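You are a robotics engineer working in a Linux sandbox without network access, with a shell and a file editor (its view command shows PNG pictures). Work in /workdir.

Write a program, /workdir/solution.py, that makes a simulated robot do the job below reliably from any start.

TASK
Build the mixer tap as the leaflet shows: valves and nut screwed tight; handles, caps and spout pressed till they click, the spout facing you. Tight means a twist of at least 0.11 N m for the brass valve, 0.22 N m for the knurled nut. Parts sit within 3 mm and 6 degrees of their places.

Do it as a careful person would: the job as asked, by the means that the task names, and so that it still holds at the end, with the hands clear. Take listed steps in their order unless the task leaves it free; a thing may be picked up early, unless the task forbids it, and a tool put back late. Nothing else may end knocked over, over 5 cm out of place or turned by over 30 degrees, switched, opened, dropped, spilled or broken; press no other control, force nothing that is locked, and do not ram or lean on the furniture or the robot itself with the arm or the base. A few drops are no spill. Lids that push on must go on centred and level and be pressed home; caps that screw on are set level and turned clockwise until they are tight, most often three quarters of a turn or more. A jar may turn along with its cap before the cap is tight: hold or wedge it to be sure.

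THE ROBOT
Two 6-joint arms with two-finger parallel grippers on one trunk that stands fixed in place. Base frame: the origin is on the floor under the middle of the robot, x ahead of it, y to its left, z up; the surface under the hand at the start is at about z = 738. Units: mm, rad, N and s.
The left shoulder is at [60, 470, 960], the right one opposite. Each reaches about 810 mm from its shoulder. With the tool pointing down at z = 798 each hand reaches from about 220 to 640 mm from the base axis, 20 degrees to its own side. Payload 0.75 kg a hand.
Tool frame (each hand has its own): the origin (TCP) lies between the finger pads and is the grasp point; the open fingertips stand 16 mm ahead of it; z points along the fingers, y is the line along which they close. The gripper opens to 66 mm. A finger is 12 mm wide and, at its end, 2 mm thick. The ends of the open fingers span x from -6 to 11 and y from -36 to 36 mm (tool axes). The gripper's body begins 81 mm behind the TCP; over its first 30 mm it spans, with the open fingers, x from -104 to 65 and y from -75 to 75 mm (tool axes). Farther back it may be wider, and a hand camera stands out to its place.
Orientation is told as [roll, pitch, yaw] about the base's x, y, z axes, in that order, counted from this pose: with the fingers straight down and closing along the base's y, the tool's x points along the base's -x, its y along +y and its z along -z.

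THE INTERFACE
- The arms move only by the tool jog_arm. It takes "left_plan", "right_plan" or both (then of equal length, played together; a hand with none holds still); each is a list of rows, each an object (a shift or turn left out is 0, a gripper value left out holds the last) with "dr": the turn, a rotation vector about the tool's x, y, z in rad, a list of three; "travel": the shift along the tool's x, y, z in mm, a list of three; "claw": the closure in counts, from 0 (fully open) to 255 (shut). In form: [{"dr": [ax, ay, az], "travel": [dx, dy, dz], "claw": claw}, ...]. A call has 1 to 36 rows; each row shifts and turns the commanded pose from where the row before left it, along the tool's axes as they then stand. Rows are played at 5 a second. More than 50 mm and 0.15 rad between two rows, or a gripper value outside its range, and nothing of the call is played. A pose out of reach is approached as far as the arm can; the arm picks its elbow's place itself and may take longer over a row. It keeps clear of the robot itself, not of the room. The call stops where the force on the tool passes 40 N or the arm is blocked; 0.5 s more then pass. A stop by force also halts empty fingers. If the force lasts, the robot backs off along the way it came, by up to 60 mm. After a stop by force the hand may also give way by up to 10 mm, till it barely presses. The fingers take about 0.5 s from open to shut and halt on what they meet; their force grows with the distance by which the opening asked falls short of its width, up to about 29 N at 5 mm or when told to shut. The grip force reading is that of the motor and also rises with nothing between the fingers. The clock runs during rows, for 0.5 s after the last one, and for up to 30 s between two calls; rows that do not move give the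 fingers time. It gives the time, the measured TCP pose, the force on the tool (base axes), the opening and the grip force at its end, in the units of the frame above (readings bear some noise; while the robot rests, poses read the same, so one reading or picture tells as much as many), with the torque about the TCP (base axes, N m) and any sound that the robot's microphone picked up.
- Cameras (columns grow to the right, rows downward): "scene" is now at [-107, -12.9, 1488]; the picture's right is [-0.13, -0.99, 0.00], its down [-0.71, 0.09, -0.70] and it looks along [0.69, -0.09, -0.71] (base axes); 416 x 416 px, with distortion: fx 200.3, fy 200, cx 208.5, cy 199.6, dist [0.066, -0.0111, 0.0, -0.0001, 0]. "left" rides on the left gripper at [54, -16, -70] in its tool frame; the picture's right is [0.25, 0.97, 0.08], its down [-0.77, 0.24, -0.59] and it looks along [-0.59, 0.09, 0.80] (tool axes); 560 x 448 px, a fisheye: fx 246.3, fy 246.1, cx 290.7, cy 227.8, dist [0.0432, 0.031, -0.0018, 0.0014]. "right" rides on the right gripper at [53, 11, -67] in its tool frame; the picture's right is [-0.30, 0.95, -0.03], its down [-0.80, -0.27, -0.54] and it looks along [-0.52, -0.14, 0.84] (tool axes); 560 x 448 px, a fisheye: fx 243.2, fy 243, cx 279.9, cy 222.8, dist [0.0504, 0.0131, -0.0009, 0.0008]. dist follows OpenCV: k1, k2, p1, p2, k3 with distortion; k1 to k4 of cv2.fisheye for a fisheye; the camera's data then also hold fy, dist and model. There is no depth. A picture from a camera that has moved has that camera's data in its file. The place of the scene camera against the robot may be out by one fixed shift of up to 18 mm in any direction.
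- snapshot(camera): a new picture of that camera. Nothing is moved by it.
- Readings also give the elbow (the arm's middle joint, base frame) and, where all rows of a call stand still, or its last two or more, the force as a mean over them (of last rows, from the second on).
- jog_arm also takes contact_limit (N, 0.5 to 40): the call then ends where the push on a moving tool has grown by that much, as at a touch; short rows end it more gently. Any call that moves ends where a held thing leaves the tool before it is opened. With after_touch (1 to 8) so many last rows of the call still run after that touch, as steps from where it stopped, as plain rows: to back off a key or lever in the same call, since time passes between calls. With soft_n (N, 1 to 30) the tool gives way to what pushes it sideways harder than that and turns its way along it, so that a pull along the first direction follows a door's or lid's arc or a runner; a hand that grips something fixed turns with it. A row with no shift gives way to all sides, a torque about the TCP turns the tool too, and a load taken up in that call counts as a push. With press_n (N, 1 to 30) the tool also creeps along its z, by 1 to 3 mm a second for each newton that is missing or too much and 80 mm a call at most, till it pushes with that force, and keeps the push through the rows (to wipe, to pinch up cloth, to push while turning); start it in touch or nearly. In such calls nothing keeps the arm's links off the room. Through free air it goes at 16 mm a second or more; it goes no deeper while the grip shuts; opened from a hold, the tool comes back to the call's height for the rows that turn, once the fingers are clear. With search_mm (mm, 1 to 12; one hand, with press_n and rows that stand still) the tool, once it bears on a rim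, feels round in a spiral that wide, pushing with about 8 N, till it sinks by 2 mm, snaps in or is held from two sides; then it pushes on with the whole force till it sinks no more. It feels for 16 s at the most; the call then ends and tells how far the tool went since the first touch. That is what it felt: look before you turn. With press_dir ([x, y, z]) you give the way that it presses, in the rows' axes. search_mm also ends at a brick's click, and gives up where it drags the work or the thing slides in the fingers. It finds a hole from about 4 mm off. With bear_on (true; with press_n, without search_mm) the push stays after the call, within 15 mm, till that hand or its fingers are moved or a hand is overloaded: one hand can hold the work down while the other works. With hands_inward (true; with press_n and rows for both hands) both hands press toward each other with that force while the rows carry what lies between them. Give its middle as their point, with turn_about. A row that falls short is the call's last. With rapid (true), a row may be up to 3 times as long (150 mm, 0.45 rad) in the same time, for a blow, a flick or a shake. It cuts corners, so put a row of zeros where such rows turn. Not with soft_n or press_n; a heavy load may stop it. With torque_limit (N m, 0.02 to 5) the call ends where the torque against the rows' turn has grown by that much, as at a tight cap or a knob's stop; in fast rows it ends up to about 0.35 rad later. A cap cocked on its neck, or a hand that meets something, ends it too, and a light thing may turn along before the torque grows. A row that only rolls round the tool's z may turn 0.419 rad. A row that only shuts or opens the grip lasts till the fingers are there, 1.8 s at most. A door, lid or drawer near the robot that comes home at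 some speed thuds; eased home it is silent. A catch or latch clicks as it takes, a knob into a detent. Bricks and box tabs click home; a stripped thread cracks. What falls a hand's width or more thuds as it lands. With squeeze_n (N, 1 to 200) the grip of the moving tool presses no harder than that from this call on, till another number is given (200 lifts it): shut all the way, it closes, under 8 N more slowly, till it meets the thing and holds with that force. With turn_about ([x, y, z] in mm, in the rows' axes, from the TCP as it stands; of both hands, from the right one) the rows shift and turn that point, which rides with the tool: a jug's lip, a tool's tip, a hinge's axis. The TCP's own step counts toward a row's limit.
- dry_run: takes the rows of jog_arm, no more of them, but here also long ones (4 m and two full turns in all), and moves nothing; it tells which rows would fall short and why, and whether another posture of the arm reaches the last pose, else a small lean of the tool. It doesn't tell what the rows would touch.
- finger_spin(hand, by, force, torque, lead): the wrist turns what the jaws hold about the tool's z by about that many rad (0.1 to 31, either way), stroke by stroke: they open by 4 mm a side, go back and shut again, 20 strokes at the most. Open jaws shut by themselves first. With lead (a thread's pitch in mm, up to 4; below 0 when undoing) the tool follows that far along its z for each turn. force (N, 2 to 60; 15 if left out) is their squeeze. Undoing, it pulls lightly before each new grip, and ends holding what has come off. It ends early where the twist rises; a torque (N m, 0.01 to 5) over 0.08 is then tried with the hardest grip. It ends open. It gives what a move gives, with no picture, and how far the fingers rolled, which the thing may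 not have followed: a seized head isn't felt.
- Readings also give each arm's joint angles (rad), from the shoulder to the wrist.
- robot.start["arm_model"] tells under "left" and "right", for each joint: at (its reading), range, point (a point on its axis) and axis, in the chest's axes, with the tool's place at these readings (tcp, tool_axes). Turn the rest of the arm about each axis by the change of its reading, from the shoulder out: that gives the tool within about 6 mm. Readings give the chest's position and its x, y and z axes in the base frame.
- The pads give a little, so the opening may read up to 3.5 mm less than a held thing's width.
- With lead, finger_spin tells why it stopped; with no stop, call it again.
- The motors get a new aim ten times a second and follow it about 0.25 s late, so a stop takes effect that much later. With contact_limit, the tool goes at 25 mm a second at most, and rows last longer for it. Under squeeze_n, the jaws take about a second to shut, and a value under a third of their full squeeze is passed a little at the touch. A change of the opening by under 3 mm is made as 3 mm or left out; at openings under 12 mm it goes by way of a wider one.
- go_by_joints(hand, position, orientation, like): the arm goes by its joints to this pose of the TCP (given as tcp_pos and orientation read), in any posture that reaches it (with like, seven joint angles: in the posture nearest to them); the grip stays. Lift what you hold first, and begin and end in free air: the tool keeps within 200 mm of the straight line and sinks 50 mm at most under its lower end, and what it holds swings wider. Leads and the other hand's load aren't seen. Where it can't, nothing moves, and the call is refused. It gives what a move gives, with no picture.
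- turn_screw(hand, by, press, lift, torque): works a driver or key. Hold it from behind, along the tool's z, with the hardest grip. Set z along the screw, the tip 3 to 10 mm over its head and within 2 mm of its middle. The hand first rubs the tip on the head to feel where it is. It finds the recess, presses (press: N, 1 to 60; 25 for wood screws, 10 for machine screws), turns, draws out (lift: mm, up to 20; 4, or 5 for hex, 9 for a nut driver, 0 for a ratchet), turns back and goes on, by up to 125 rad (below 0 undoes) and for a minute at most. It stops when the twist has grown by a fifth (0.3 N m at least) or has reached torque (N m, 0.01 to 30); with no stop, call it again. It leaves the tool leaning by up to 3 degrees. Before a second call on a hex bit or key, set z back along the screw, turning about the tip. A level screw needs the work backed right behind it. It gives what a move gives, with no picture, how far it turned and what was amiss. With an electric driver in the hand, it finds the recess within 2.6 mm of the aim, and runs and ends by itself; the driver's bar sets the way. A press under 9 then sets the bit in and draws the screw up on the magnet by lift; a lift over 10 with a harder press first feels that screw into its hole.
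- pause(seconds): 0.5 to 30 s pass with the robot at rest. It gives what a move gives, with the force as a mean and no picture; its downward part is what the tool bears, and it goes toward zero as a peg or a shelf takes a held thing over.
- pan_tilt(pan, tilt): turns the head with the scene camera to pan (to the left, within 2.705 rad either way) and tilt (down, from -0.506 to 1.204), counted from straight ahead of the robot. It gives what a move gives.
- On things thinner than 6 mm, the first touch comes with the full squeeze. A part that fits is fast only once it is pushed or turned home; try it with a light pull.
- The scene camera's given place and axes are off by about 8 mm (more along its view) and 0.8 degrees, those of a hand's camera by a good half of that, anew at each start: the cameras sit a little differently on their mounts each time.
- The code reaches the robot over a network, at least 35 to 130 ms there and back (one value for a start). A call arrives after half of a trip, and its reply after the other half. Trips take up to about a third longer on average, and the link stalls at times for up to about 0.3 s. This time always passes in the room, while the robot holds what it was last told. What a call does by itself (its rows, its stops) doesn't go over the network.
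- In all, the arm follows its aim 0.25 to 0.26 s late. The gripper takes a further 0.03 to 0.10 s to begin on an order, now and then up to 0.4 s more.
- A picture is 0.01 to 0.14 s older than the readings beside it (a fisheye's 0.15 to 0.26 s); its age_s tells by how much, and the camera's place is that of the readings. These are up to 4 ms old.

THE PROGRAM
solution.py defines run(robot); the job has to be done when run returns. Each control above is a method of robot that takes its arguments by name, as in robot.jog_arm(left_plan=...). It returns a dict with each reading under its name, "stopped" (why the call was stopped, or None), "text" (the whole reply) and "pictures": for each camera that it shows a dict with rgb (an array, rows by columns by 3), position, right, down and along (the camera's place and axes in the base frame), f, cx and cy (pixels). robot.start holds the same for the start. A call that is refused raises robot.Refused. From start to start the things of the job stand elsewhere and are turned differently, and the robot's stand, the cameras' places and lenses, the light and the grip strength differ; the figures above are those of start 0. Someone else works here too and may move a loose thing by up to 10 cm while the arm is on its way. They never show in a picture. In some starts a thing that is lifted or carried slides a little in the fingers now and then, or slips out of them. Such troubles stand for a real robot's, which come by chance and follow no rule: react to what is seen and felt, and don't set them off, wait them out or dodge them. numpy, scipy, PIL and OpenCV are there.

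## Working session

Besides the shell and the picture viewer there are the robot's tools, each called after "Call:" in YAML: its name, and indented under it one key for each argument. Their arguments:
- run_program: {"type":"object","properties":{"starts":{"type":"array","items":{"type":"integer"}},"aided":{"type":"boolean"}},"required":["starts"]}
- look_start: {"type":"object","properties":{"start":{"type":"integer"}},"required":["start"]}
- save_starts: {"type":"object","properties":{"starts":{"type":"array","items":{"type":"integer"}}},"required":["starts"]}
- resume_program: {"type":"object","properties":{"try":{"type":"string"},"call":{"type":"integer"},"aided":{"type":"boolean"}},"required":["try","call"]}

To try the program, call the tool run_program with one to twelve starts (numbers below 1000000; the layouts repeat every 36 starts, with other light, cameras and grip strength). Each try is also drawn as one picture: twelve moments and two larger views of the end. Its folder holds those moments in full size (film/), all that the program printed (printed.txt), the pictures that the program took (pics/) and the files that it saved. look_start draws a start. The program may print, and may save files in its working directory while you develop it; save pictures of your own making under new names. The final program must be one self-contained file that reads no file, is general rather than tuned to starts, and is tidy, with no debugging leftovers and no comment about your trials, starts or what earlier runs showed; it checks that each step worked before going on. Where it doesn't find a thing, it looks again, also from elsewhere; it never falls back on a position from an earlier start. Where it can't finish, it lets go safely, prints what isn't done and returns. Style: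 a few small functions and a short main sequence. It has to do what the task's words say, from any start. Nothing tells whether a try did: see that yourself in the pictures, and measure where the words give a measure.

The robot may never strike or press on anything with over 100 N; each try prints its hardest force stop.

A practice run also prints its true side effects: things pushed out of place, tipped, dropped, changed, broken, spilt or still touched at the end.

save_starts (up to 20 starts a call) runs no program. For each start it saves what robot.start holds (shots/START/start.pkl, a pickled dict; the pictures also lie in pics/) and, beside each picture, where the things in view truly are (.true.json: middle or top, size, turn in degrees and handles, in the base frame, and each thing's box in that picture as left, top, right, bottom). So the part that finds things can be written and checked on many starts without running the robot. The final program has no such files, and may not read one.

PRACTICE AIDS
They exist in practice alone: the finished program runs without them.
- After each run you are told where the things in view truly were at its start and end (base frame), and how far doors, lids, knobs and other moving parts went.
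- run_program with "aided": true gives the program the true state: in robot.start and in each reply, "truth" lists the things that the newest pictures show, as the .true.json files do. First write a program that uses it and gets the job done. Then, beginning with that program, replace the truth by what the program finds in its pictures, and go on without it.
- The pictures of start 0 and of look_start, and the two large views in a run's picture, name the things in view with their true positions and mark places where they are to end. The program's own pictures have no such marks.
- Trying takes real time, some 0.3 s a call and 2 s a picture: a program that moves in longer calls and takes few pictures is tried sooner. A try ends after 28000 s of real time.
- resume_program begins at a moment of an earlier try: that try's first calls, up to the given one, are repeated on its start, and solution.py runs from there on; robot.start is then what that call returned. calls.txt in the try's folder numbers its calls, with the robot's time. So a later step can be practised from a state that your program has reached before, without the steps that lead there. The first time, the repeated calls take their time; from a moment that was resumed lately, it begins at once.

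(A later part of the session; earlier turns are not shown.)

View /workdir/tmp/m.png

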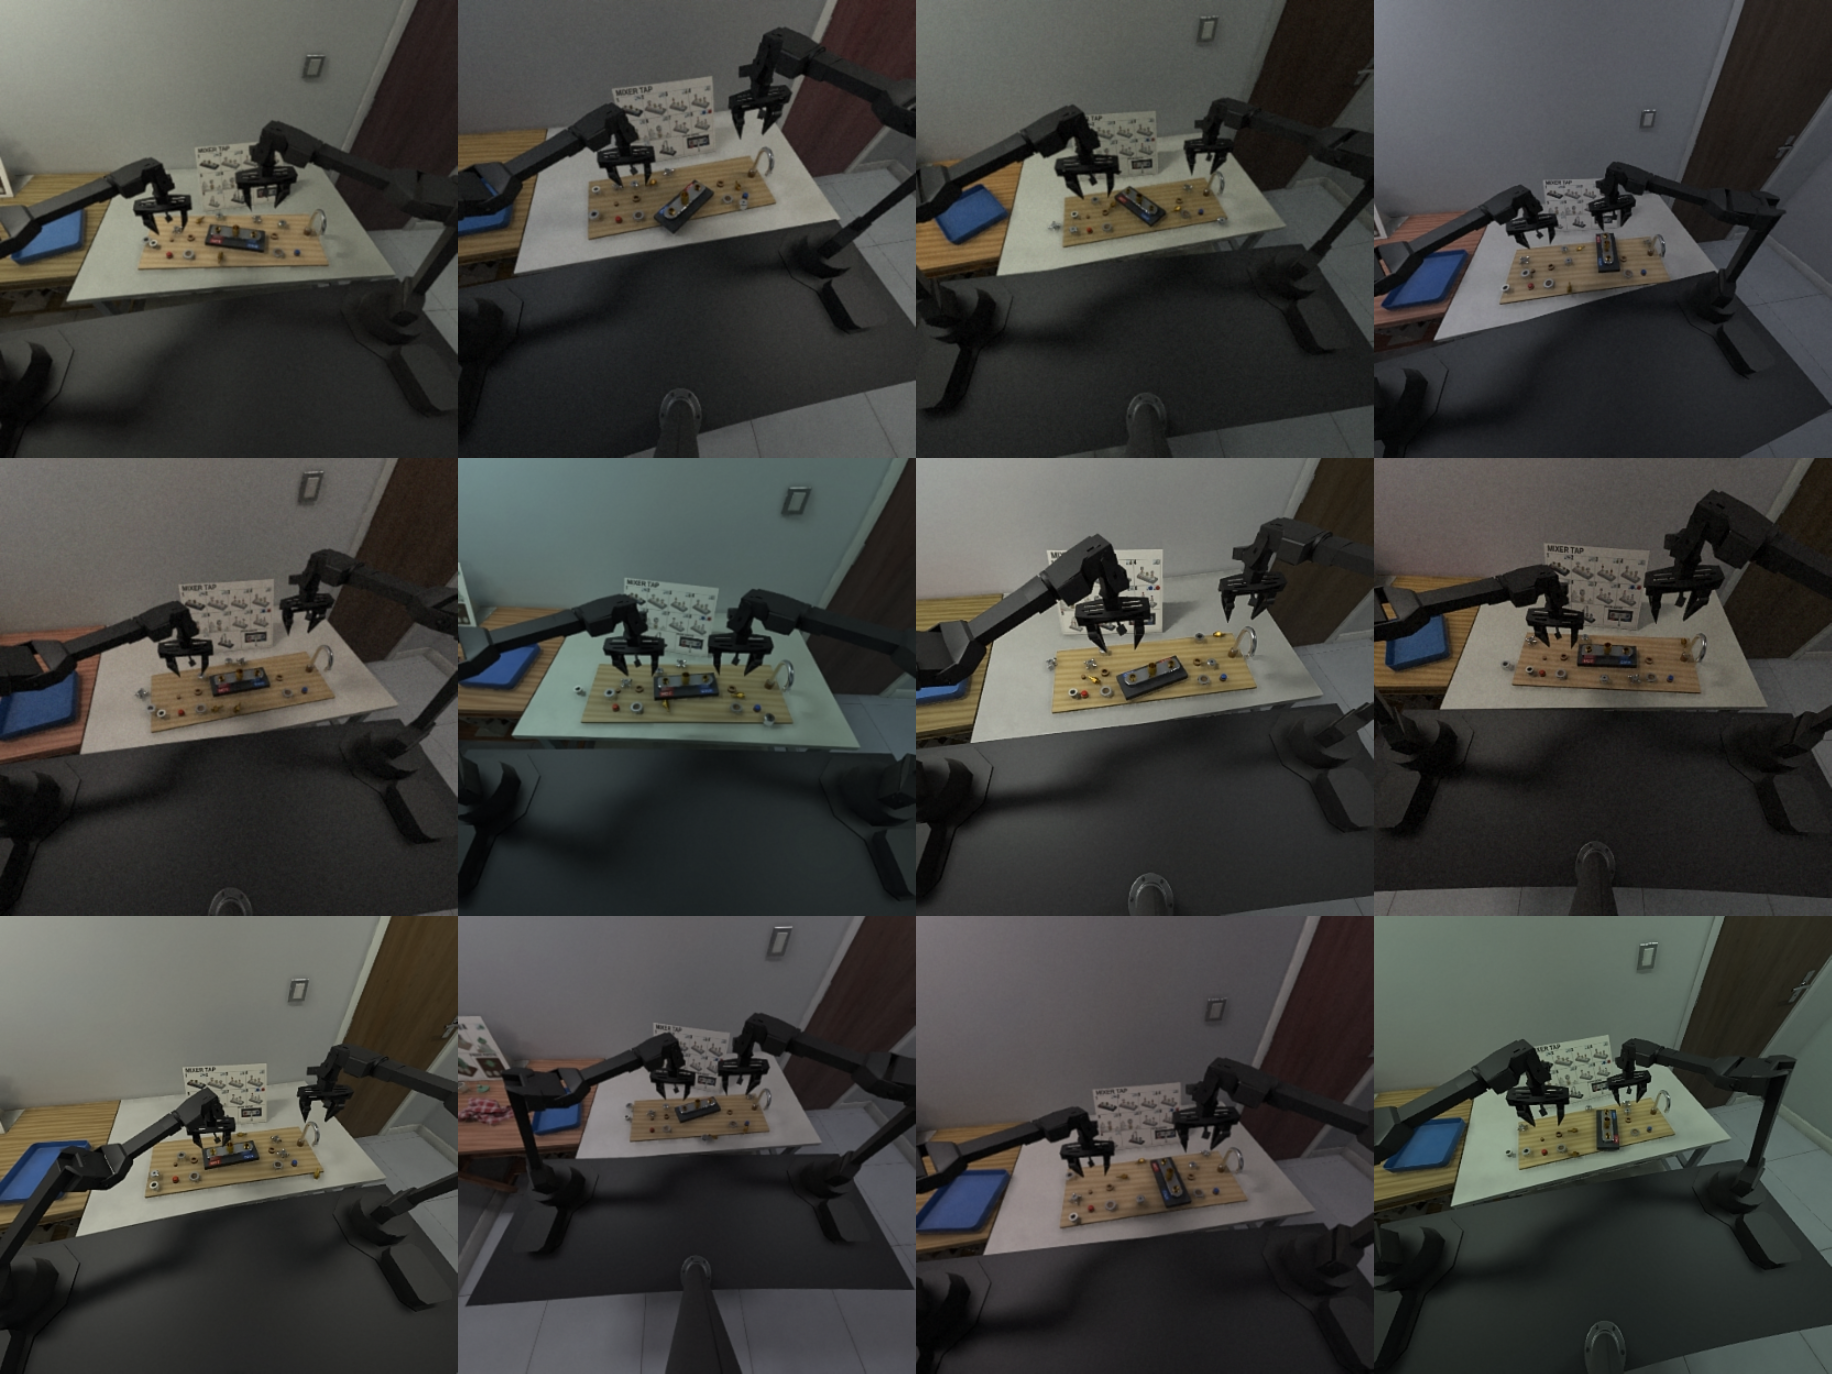

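View /workdir/tmp/m2.png

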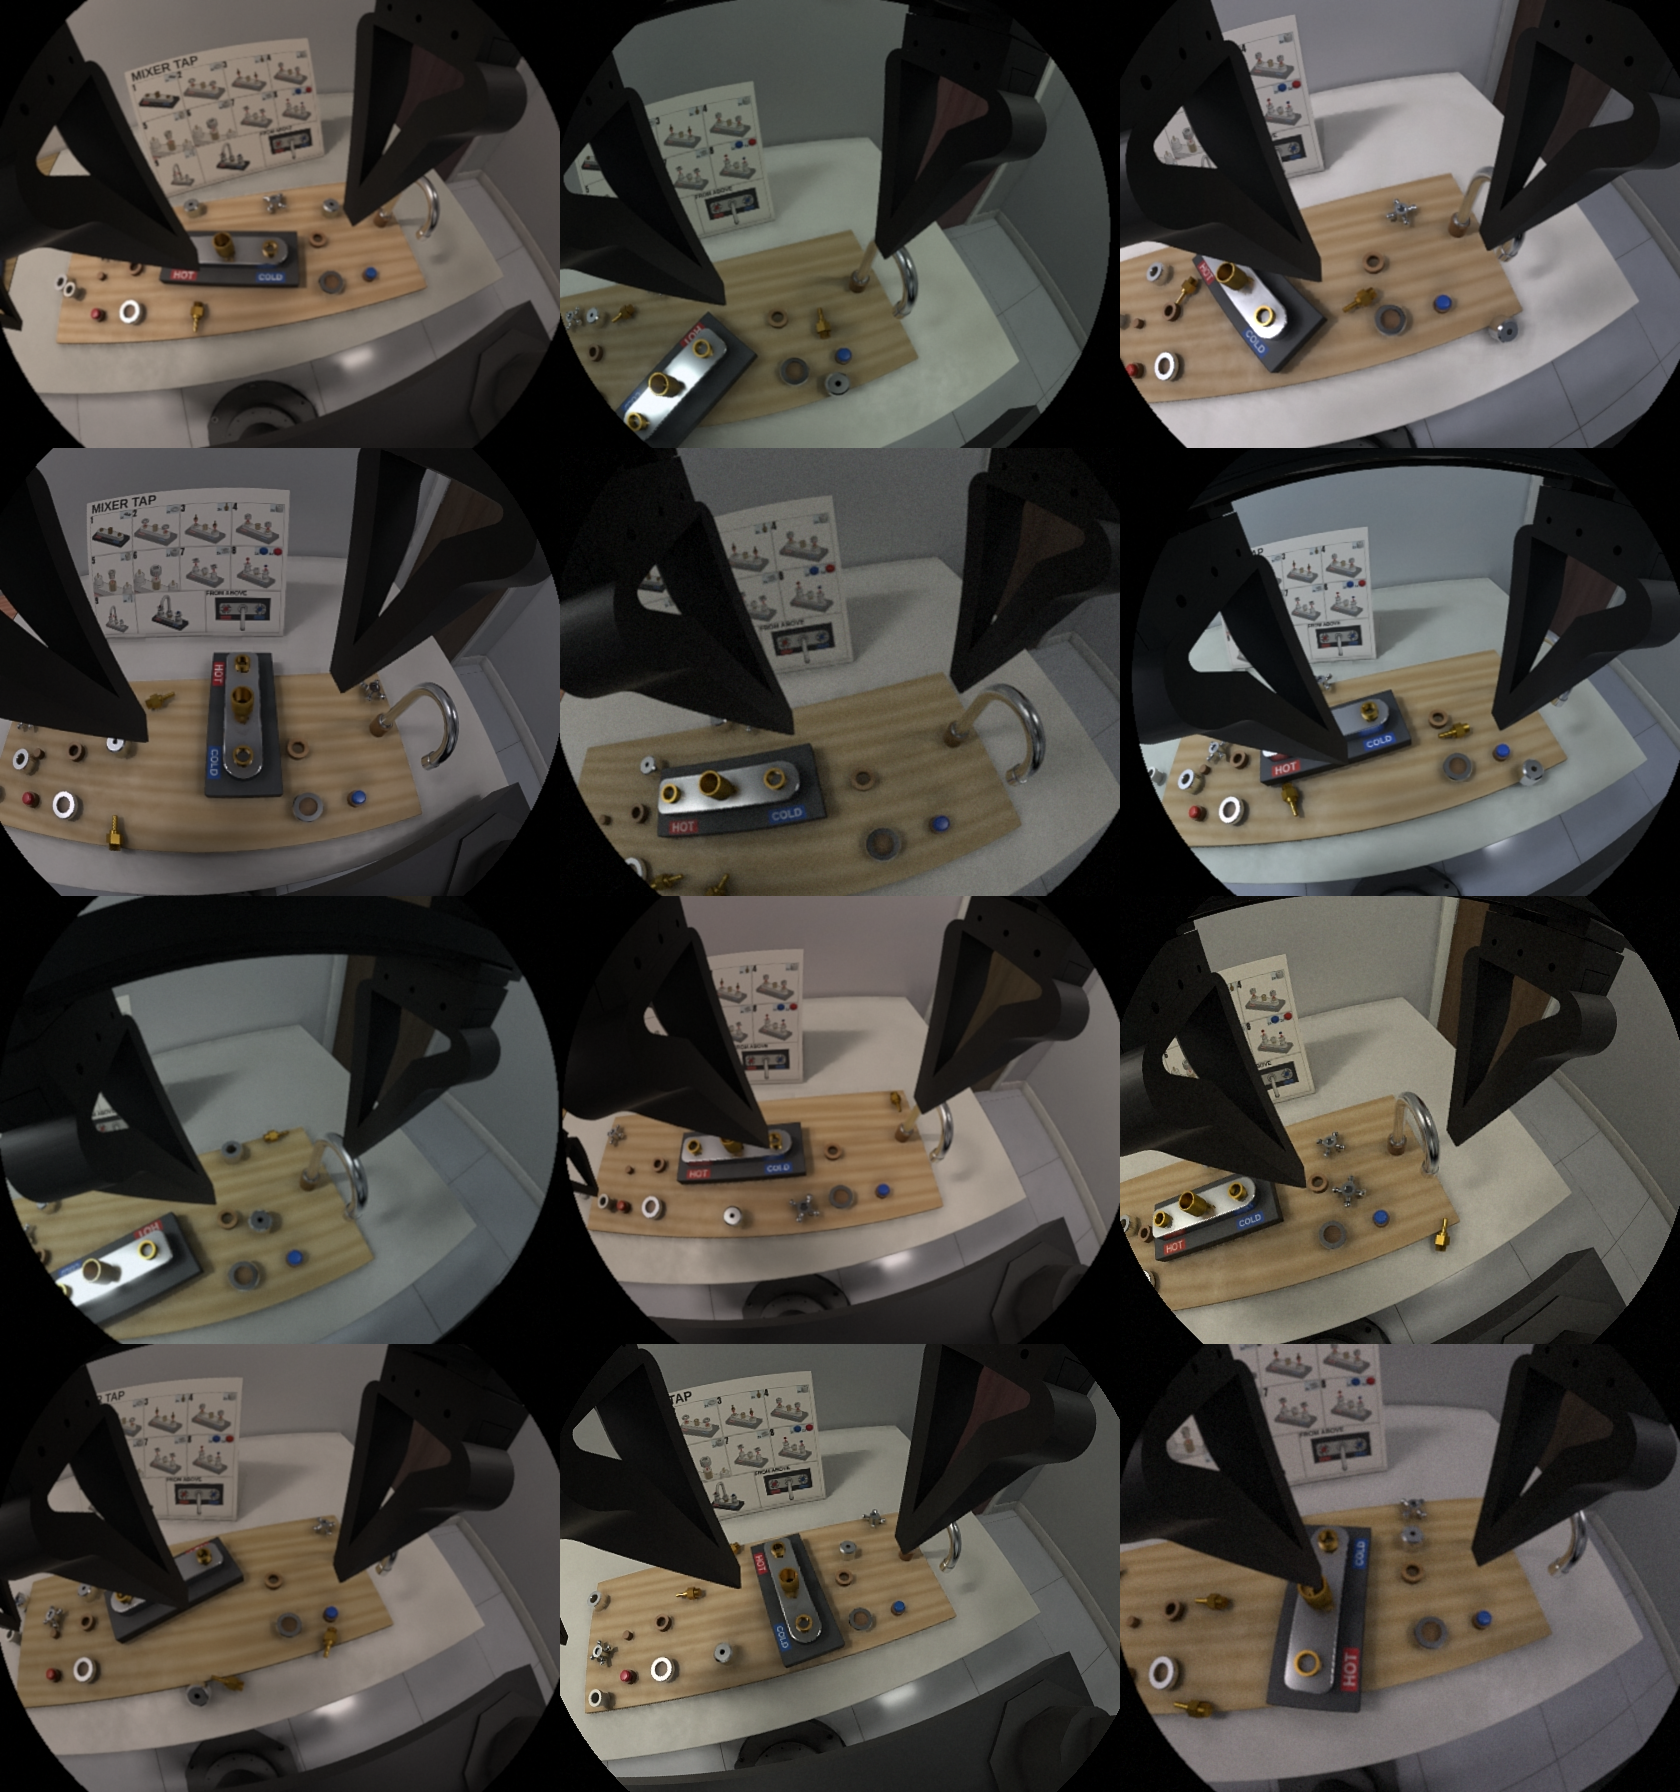

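Call:
save_starts:
  starts: [12,13,14,15,16,17,18,19,20,21,22,23]

```text
shots/12: start.pkl, pics/000_scene.true.json, pics/000_right.true.json, pics/000_left.true.json
shots/13: start.pkl, pics/000_scene.true.json, pics/000_right.true.json, pics/000_left.true.json
shots/14: start.pkl, pics/000_scene.true.json, pics/000_right.true.json, pics/000_left.true.json
shots/15: start.pkl, pics/000_scene.true.json, pics/000_right.true.json, pics/000_left.true.json
shots/16: start.pkl, pics/000_scene.true.json, pics/000_right.true.json, pics/000_left.true.json
shots/17: start.pkl, pics/000_scene.true.json, pics/000_right.true.json, pics/000_left.true.json
shots/18: start.pkl, pics/000_scene.true.json, pics/000_right.true.json, pics/000_left.true.json
shots/19: start.pkl, pics/000_scene.true.json, pics/000_right.true.json, pics/000_left.true.json
shots/20: start.pkl, pics/000_scene.true.json, pics/000_right.true.json, pics/000_left.true.json
shots/21: start.pkl, pics/000_scene.true.json, pics/000_right.true.json, pics/000_left.true.json
shots/22: start.pkl, pics/000_scene.true.json, pics/000_right.true.json, pics/000_left.true.json
shots/23: start.pkl, pics/000_scene.true.json, pics/000_right.true.json, pics/000_left.true.json
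```

```bash
cd /workdir && which gcc g++ cc clang make; python3 --version; pip list 2>/dev/null; lscpu | head -30; df -h . | tail -1
```

```text
Python 3.13.15
/dev/vda        252G  1.4G   80G   2% /which: no gcc in (/usr/local/sbin:/usr/local/bin:/usr/sbin:/usr/bin:/sbin:/bin)
which: no g++ in (/usr/local/sbin:/usr/local/bin:/usr/sbin:/usr/bin:/sbin:/bin)
which: no cc in (/usr/local/sbin:/usr/local/bin:/usr/sbin:/usr/bin:/sbin:/bin)
which: no clang in (/usr/local/sbin:/usr/local/bin:/usr/sbin:/usr/bin:/sbin:/bin)
which: no make in (/usr/local/sbin:/usr/local/bin:/usr/sbin:/usr/bin:/sbin:/bin)
bash: lscpu: command not found
```

View /workdir/runs/002_start1/pics/000_right.png

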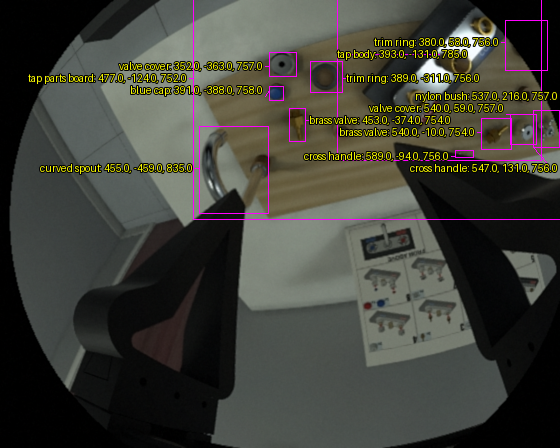

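Call:
save_starts:
  starts: [24,25,26,27,28,29,30,31,32,33,34,35]

```text
shots/24: start.pkl, pics/000_scene.true.json, pics/000_right.true.json, pics/000_left.true.json
shots/25: start.pkl, pics/000_scene.true.json, pics/000_right.true.json, pics/000_left.true.json
shots/26: start.pkl, pics/000_scene.true.json, pics/000_right.true.json, pics/000_left.true.json
shots/27: start.pkl, pics/000_scene.true.json, pics/000_right.true.json, pics/000_left.true.json
shots/28: start.pkl, pics/000_scene.true.json, pics/000_right.true.json, pics/000_left.true.json
shots/29: start.pkl, pics/000_scene.true.json, pics/000_right.true.json, pics/000_left.true.json
shots/30: start.pkl, pics/000_scene.true.json, pics/000_right.true.json, pics/000_left.true.json
shots/31: start.pkl, pics/000_scene.true.json, pics/000_right.true.json, pics/000_left.true.json
shots/32: start.pkl, pics/000_scene.true.json, pics/000_right.true.json, pics/000_left.true.json
shots/33: start.pkl, pics/000_scene.true.json, pics/000_right.true.json, pics/000_left.true.json
shots/34: start.pkl, pics/000_scene.true.json, pics/000_right.true.json, pics/000_left.true.json
shots/35: start.pkl, pics/000_scene.true.json, pics/000_right.true.json, pics/000_left.true.json
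```

Call:
run_program:
  starts: [0]
  aided: true

```text
start 0: the program ran to its end; ended at 37 s after 49 calls; force stops 0; side effects: none; picture: runs/005_start0/film.png
truly, at the start (base frame, mm): tap body middle [472.0, -117.0, 791.0], turned -107.0 degrees; trim ring middle [416.0, 85.0, 762.0], turned -97.0 degrees; valve cover middle [610.0, -61.0, 763.0], turned 89.0 degrees; trim ring middle [374.0, -277.0, 762.0], turned -97.0 degrees; valve cover middle [523.0, -339.0, 763.0], turned -20.0 degrees; nylon bush middle [483.0, 225.0, 763.0], turned -135.0 degrees; brass valve middle [381.0, -39.0, 761.0], turned -107.0 degrees; cross handle middle [555.0, 133.0, 762.0], turned -59.0 degrees; red cap middle [425.0, 161.0, 764.0], turned -97.0 degrees; brass valve middle [606.0, 28.0, 761.0], turned 46.0 degrees; cross handle middle [572.0, -233.0, 762.0], turned 132.0 degrees; blue cap middle [365.0, -353.0, 764.0], turned -97.0 degrees; knurled nut middle [507.0, 257.0, 762.0], turned 158.0 degrees; curved spout middle [418.0, -431.0, 840.0], turned -97.0 degrees; tap parts board middle [485.0, -106.0, 759.0], turned -97.0 degrees
truly, at the end (base frame, mm): tap body middle [472.0, -117.0, 791.0], turned -107.0 degrees; trim ring middle [416.0, 85.0, 762.0], turned -97.0 degrees; valve cover middle [610.0, -61.0, 763.0], turned 89.0 degrees; trim ring middle [374.0, -277.0, 762.0], turned -97.0 degrees; valve cover middle [523.0, -339.0, 763.0], turned -20.0 degrees; nylon bush middle [483.0, 225.0, 763.0], turned -135.0 degrees; brass valve middle [381.0, -39.0, 761.0], turned -107.0 degrees; cross handle middle [555.0, 133.0, 762.0], turned -59.0 degrees; red cap middle [425.0, 161.0, 764.0], turned -97.0 degrees; brass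 valve middle [606.0, 28.0, 761.0], turned 46.0 degrees; cross handle middle [572.0, -233.0, 762.0], turned 132.0 degrees; blue cap middle [365.0, -353.0, 764.0], turned -97.0 degrees; knurled nut middle [507.0, 257.0, 762.0], turned 158.0 degrees; curved spout middle [418.0, -434.0, 840.0], turned -93.0 degrees; tap parts board middle [485.0, -106.0, 759.0], turned -97.0 degrees; tap leaflet middle [786.0, -192.0, 871.0], turned -87.0 degrees
, 0.599, -0.328, 1.112, 0.738] 8.6
right to [ 640. -220.  940.] err [ -1.3  -0.9 -17.8] [-0.56  1.15 -0.18] None [] [0.476, 0.759, 0.0, 0.935, -0.26, 1.033, 0.564] 10.2
right to [ 620. -220.  860.] err [ 1.1 -4.3  1.7] [0.1  0.57 0.23] None [] [0.483, 0.74, 0.0, 1.183, -0.305, 0.801, 0.646] 11.3
right to [ 500. -110.  960.] err [ 0.5  0.2 17. ] [ 0.57 -2.81  0.01] None [] [0.693, 0.876, 0.0, 0.457, -0.023, 1.765, 0.688] 13.1
right to [ 472. -117.  880.] err [ -3.4  -1.4 -17.2] [-1.2   1.72  0.02] None [] [0.709, 0.784, 0.0, 1.016, 0.003, 1.379, 0.707] 14.3
right to [ 440. -195.  860.] err [-0.4  5.3  1.5] [0.29 0.12 0.17] None [] [0.634, 0.522, 0.0, 1.496, 0.005, 1.124, 0.628] 15.6
right to [381. -39. 820.] err [ 0.9 -2.6 14.5] [ 1.32 -1.38 -0.16] None [] [0.929, 0.75, 0.0, 1.176, -0.005, 1.183, 0.932] 17.2
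right to [381. -39. 900.] err [ 0.2  2.4 -9.5] [-1.38  0.52  0.01] None [] [0.935, 0.752, 0.0, 0.981, -0.009, 1.435, 0.937] 18.4
right to [ 374. -277.  900.] err [-0.6  1.9 -2.2] [0.29 0.52 0.11] None [] [0.552, 0.169, 0.0, 1.918, 0.01, 1.059, 0.545] 20.4
right to [ 374. -277.  810.] err [ 4.1  1.7 12.8] [ 1.32 -1.49  0.07] None [] [0.546, 0.307, 0.0, 2.018, 0.009, 0.782, 0.538] 21.7
right to [ 365. -350.  810.] err [ -4.7   1.4 -11.3] [-0.51  1.49 -0.28] None [] [0.384, 0.283, 0.0, 2.178, 0.002, 0.709, 0.386] 22.9
right to [ 450. -270.  850.] err [-0.6 -4.4  9.5] [ 0.29 -0.97 -0.11] None [] [0.466, 0.408, 0.0, 1.695, -0.003, 1.021, 0.469] 24.3
right to [ 523. -339.  810.] err [0.2 3.  0.5] [ 0.23 -0.17  0.17] None [] [0.281, 0.634, 0.0, 1.487, 0.003, 1.018, 0.276] 25.9
right to [ 572. -233.  810.] err [ 0.8 -1.  -4. ] [-0.11  0.29  0.11] None [] [0.431, 0.941, 0.0, 0.909, 0.002, 1.297, 0.428] 27.3
right to [ 400. -250. 1000.] err [  3.3   2.3 -11. ] [-0.69  0.97  0.01] None [] [0.576, 0.201, 0.0, 1.548, -0.002, 1.414, 0.574] 29.5
left to [483. 225. 900.] err [-1.   0.   6.8] [-0.51 -0.57  0.23] None [] [0.525, 0.508, 0.0, 1.354, 0.002, 1.265, 0.527] 31.6
left to [490. 240. 810.] err [ 4.6 -4.2  4.1] [-0.29 -0.51 -0.29] None [] [0.494, 0.658, 0.0, 1.428, 0.002, 1.047, 0.485] 33.1
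left to [555. 133. 810.] err [-2.6  6.4 -8.3] [0.57 0.69 0.11] None [] [0.592, 1.143, 0.0, 0.524, -0.002, 1.492, 0.593] 34.6
left to [480.  90. 810.] err [ -2.1   0.4 -19.1] [ 1.38  1.2  -0.01] None [] [0.738, 0.99, 0.0, 0.867, -0.003, 1.318, 0.737] 35.9
left to [416.  85. 810.] err [2.6 2.8 3.6] [-0.   -0.34 -0.23] None [] [0.819, 0.759, 0.0, 1.236, -0.003, 1.143, 0.815] 36.9
```

```bash
cd /workdir && ls runs/005_start0 runs/005_start0/pics | head -80; head -c 6000 runs/005_start0/printed.txt; head -20 runs/005_start0/calls.txt | cut -c1-300
```

```text
runs/005_start0:
calls.txt
film
film.png
log.pkl
pics
printed.txt
solution.py

runs/005_start0/pics:
000_left.json
000_left.png
000_right.json
000_right.png
000_scene.json
000_scene.png
002_scene.json
002_scene.png
004_right.json
004_right.png
006_right.json
006_right.png
008_right.json
008_right.png
011_right.json
011_right.png
013_right.json
013_right.png
015_right.json
015_right.png
017_right.json
017_right.png
020_right.json
020_right.png
022_right.json
022_right.png
024_right.json
024_right.png
026_right.json
026_right.png
029_right.json
029_right.png
031_right.json
031_right.png
033_right.json
033_right.png
035_right.json
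035_right.png
038_right.json
038_right.png
040_right.json
040_right.png
042_right.json
042_right.png
046_left.json
046_left.png
048_left.json
048_left.png
051_left.json
051_left.png
053_left.json
053_left.png
055_left.json
055_left.png
['Refused', 'start']
left to [ 330.  330. 1000.] err [ 0.1 -1.3 -2.2] [ 0.06  0.69 -0.  ] None [] [0.478, -0.147, 0.0, 1.946, 0.005, 1.356, 0.476] 2.0
t: 2.0
left_tcp_pos: [330.1, 328.7, 997.8]
left_orientation: [0.001, 0.012, 0.0]
left_contact_force: [5.1, -2.0, 2.1]
left_wrist_torque: [0.09, 0.13, 0.03]
left_width: 66.0
left_gripper_force: 0.1
left_joint angles: [0.478, -0.147, 0.0, 1.946, 0.005, 1.356, 0.476]
left_elbow: [73.0, 463.2, 1265.3]
right_tcp_pos: [315.1, -161.4, 1092.0]
right_orientation: [-0.009, 0.007, 0.002]
right_contact_force: [0.9, 0.5, 0.6]
right_wrist_torque: [-0.04, 0.03, -0.02]
right_width: 66.0
right_gripper_force: 0.1
right_joint angles: [0.88, 0.159, 0.0, 1.262, 0.0, 1.733, 0.878]
right_elbow: [128.0, -387.9, 1247.0]
left joints allow a turn about the tool's z of: [3.491, -2.443]
chest position: [0.3, -0.0, 960.0]
chest axes: [[1.0, 0.0, 0.0], [0.0, 1.0, 0.0], [0.0, 0.0, 1.0]]
head pan, tilt: [-0.129, 0.794]
dict_keys(['stopped', 'text', 't', 'left_tcp_pos', 'left_orientation', 'left_contact_force', 'left_wrist_torque', 'left_width', 'left_gripper_force', 'left_joint angles', 'left_elbow', 'right_tcp_pos', 'right_orientation', 'right_contact_force', 'right_wrist_torque', 'right_width', 'right_gripper_force', 'right_joint angles', 'right_elbow', "left joints allow a turn about the tool's z of", 'chest position', 'chest axes', 'head pan, tilt', 'truth', 'pictures'])
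taken
dict_keys(['stopped', 'text', 'taken', 'truth', 'pictures'])
right to [ 560. -110.  960.] err [-3.2 -0.2  1.4] [0.   0.86 0.  ] None [] [0.728, 0.71, 0.0, 0.895, -0.342, 1.182, 0.801] 4.4
right to [640.   0. 940.] err [-55.6 -79.3  12.5] [-0.1   0.23 -0.23] None [] [0.738, 1.04, 0.0, 0.302, -0.332, 1.429, 0.728] 5.5
right to [620.   0. 860.] err [-34.7 -76.9  94.1] [ 0.35 -0.17 -0.21] None [] [0.74, 1.061, 0.0, 0.257, -0.332, 1.443, 0.724] 6.3
right to [ 640. -110.  940.] err [-49.1  28.   13.1] [ 0.45 -0.23 -0.15] None [] [0.728, 1.082, 0.0, 0.22, -0.325, 1.452, 0.707] 7.1
right to [ 620. -110.  860.] err [ 1.  -1.7 -8. ] [-0.46  0.74  0.16] None [] [0.654, 1.059, 0.0, 0.599, -0.328, 1.112, 0.738] 8.6
right to [ 640. -220.  940.] err [ -1.3  -0.9 -17.8] [-0.56  1.15 -0.18] None [] [0.476, 0.759, 0.0, 0.935, -0.26, 1.033, 0.564] 10.2
right to [ 620. -220.  860.] err [ 1.1 -4.3  1.7] [0.1  0.57 0.23] None [] [0.483, 0.74, 0.0, 1.183, -0.305, 0.801, 0.646] 11.3
right to [ 500. -110.  960.] err [ 0.5  0.2 17. ] [ 0.57 -2.81  0.01] None [] [0.693, 0.876, 0.0, 0.457, -0.023, 1.765, 0.688] 13.1
right to [ 472. -117.  880.] err [ -3.4  -1.4 -17.2] [-1.2   1.72  0.02] None [] [0.709, 0.784, 0.0, 1.016, 0.003, 1.379, 0.707] 14.3
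right to [ 440. -195.  860.] err [-0.4  5.3  1.5] [0.29 0.12 0.17] None [] [0.634, 0.522, 0.0, 1.496, 0.005, 1.124, 0.628] 15.6
right to [381. -39. 820.] err [ 0.9 -2.6 14.5] [ 1.32 -1.38 -0.16] None [] [0.929, 0.75, 0.0, 1.176, -0.005, 1.183, 0.932] 17.2
right to [381. -39. 900.] err [ 0.2  2.4 -9.5] [-1.38  0.52  0.01] None [] [0.935, 0.752, 0.0, 0.981, -0.009, 1.435, 0.937] 18.4
right to [ 374. -277.  900.] err [-0.6  1.9 -2.2] [0.29 0.52 0.11] None [] [0.552, 0.169, 0.0, 1.918, 0.01, 1.059, 0.545] 20.4
right to [ 374. -277.  810.] err [ 4.1  1.7 12.8] [ 1.32 -1.49  0.07] None [] [0.546, 0.307, 0.0, 2.018, 0.009, 0.782, 0.538] 21.7
right to [ 365. -350.  810.] err [ -4.7   1.4 -11.3] [-0.51  1.49 -0.28] None [] [0.384, 0.283, 0.0, 2.178, 0.002, 0.709, 0.386] 22.9
right to [ 450. -270.  850.] err [-0.6 -4.4  9.5] [ 0.29 -0.97 -0.11] None [] [0.466, 0.408, 0.0, 1.695, -0.003, 1.021, 0.469] 24.3
right to [ 523. -339.  810.] err [0.2 3.  0.5] [ 0.23 -0.17  0.17] None [] [0.281, 0.634, 0.0, 1.487, 0.003, 1.018, 0.276] 25.9
right to [ 572. -233.  810.] err [ 0.8 -1.  -4. ] [-0.11  0.29  0.11] None [] [0.431, 0.941, 0.0, 0.909, 0.002, 1.297, 0.428] 27.3
right to [ 400. -250. 1000.] err [  3.3   2.3 -11. ] [-0.69  0.97  0.01] None [] [0.576, 0.201, 0.0, 1.548, -0.002, 1.414, 0.574] 29.5
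left to [483. 225. 900.] err [-1.   0.   6.8] [-0.51 -0.57  0.23] None [] [0.525, 0.508, 0.0, 1.354, 0.002, 1.265, 0.527] 31.6
left to [490. 240. 810.] err [ 4.6 -4.2  4.1] [-0.29 -0.51 -0.29] None [] [0.494, 0.658, 0.0, 1.428, 0.002, 1.047, 0.485] 33.1
left to [555. 133. 810.] err [-2.6  6.4 -8.3] [0.57 0.69 0.11] None [] [0.592, 1.143, 0.0, 0.524, -0.002, 1.492, 0.593] 34.6
left to [480.  90. 810.] err [ -2.1   0.4 -19.1] [ 1.38  1.2  -0.01] None [] [0.738, 0.99, 0.0, 0.867, -0.003, 1.318, 0.737] 35.9
left to [416.  85. 810.] err [2.6 2.8 3.6] [-0.   -0.34 -0.23] None [] [0.819, 0.759, 0.0, 1.236, -0.003, 1.143, 0.815] 36.9
1 2.0 s jog_arm
2 2.0 s snapshot
3 4.4 s jog_arm
4 4.5 s snapshot
5 5.5 s jog_arm
6 5.5 s snapshot
7 6.3 s jog_arm
8 6.3 s snapshot
9 7.1 s jog_arm
10 7.2 s snapshot
11 8.6 s jog_arm
12 8.7 s snapshot
13 10.2 s jog_arm
14 10.3 s snapshot
15 11.3 s jog_arm
16 11.3 s snapshot
17 13.1 s jog_arm
18 13.1 s snapshot
19 14.3 s jog_arm
20 14.4 s snapshot
```

View /workdir/runs/005_start0/film.png

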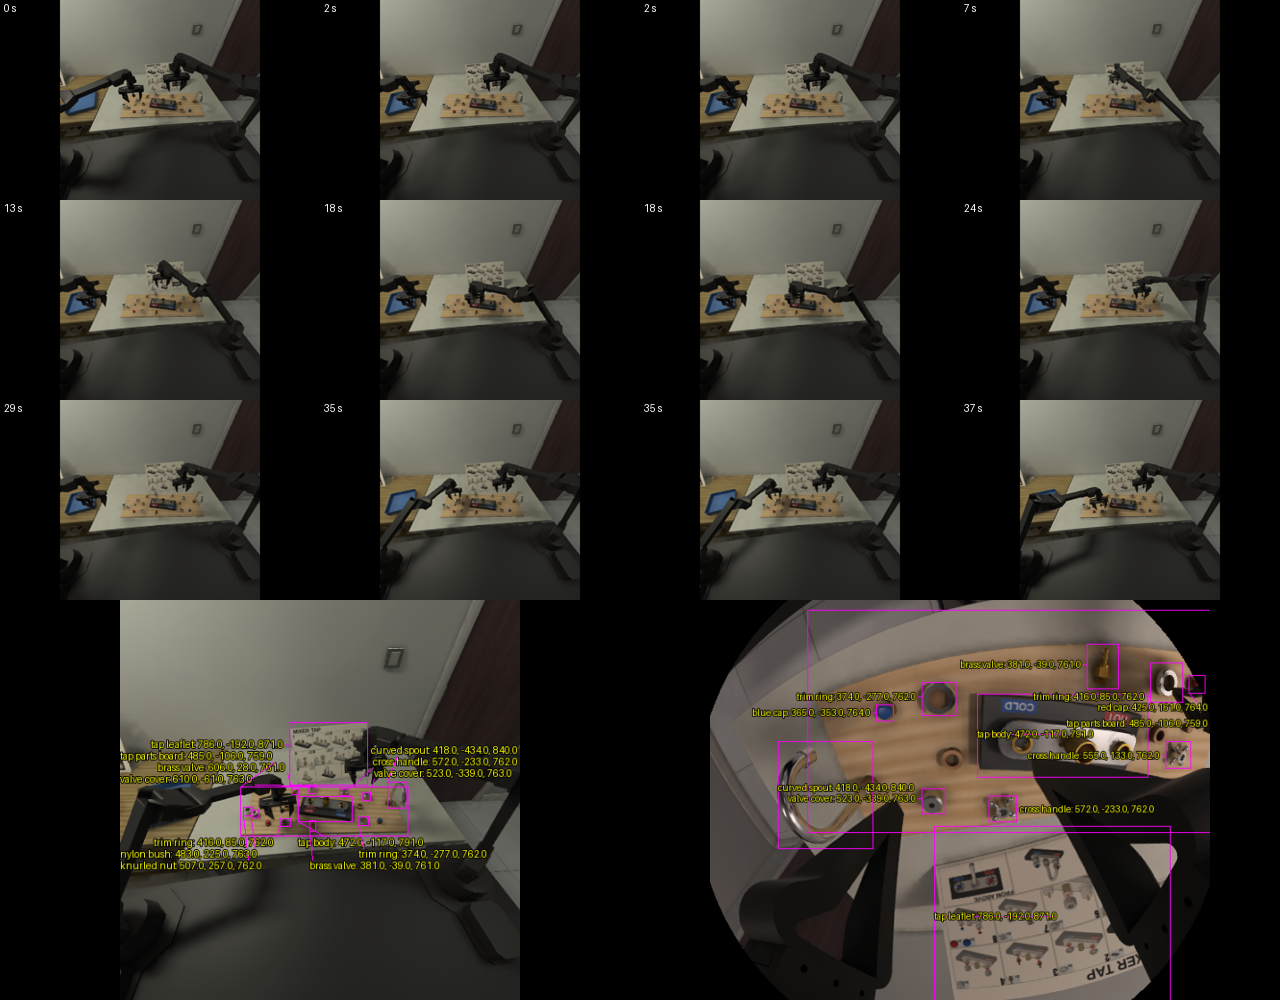

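```bash
cd /workdir && cat > tmp/mont.py <<'E'
import sys,cv2,numpy as np,glob
# usage: mont.py out cols scale files...
out,cols,sc=sys.argv[1],int(sys.argv[2]),float(sys.argv[3])
ims=[]
for f in sys.argv[4:]:
    im=cv2.imread(f)
    if 'scene' not in f and 'film' not in f: im=im[::-1,::-1]
    im=np.clip(im.astype('f4')*(225/max(60,np.percentile(im,99))),0,255).astype('u1')
    im=cv2.resize(im,None,fx=sc,fy=sc,interpolation=cv2.INTER_CUBIC)
    cv2.putText(im,f.split('/')[-1][:-4],(5,18),0,0.6,(0,255,255),1)
    ims.append(im)
H=max(i.shape[0] for i in ims);W=max(i.shape[1] for i in ims)
ims=[np.pad(i,((0,H-i.shape[0]),(0,W-i.shape[1]),(0,0))) for i in ims]
while len(ims)%cols: ims.append(np.zeros_like(ims[0]))
cv2.imwrite(out,np.vstack([np.hstack(ims[i:i+cols]) for i in range(0,len(ims),cols)]))
E
cd runs/005_start0/pics; python3 /workdir/tmp/mont.py /workdir/tmp/m.png 2 1.8 004_right.png 011_right.png 013_right.png 015_right.png; python3 /workdir/tmp/mont.py /workdir/tmp/m2.png 3 1.15 020_right.png 022_right.png 024_right.png 031_right.png 033_right.png 038_right.png 040_right.png 048_left.png 051_left.png
```

```text
(no output)
```

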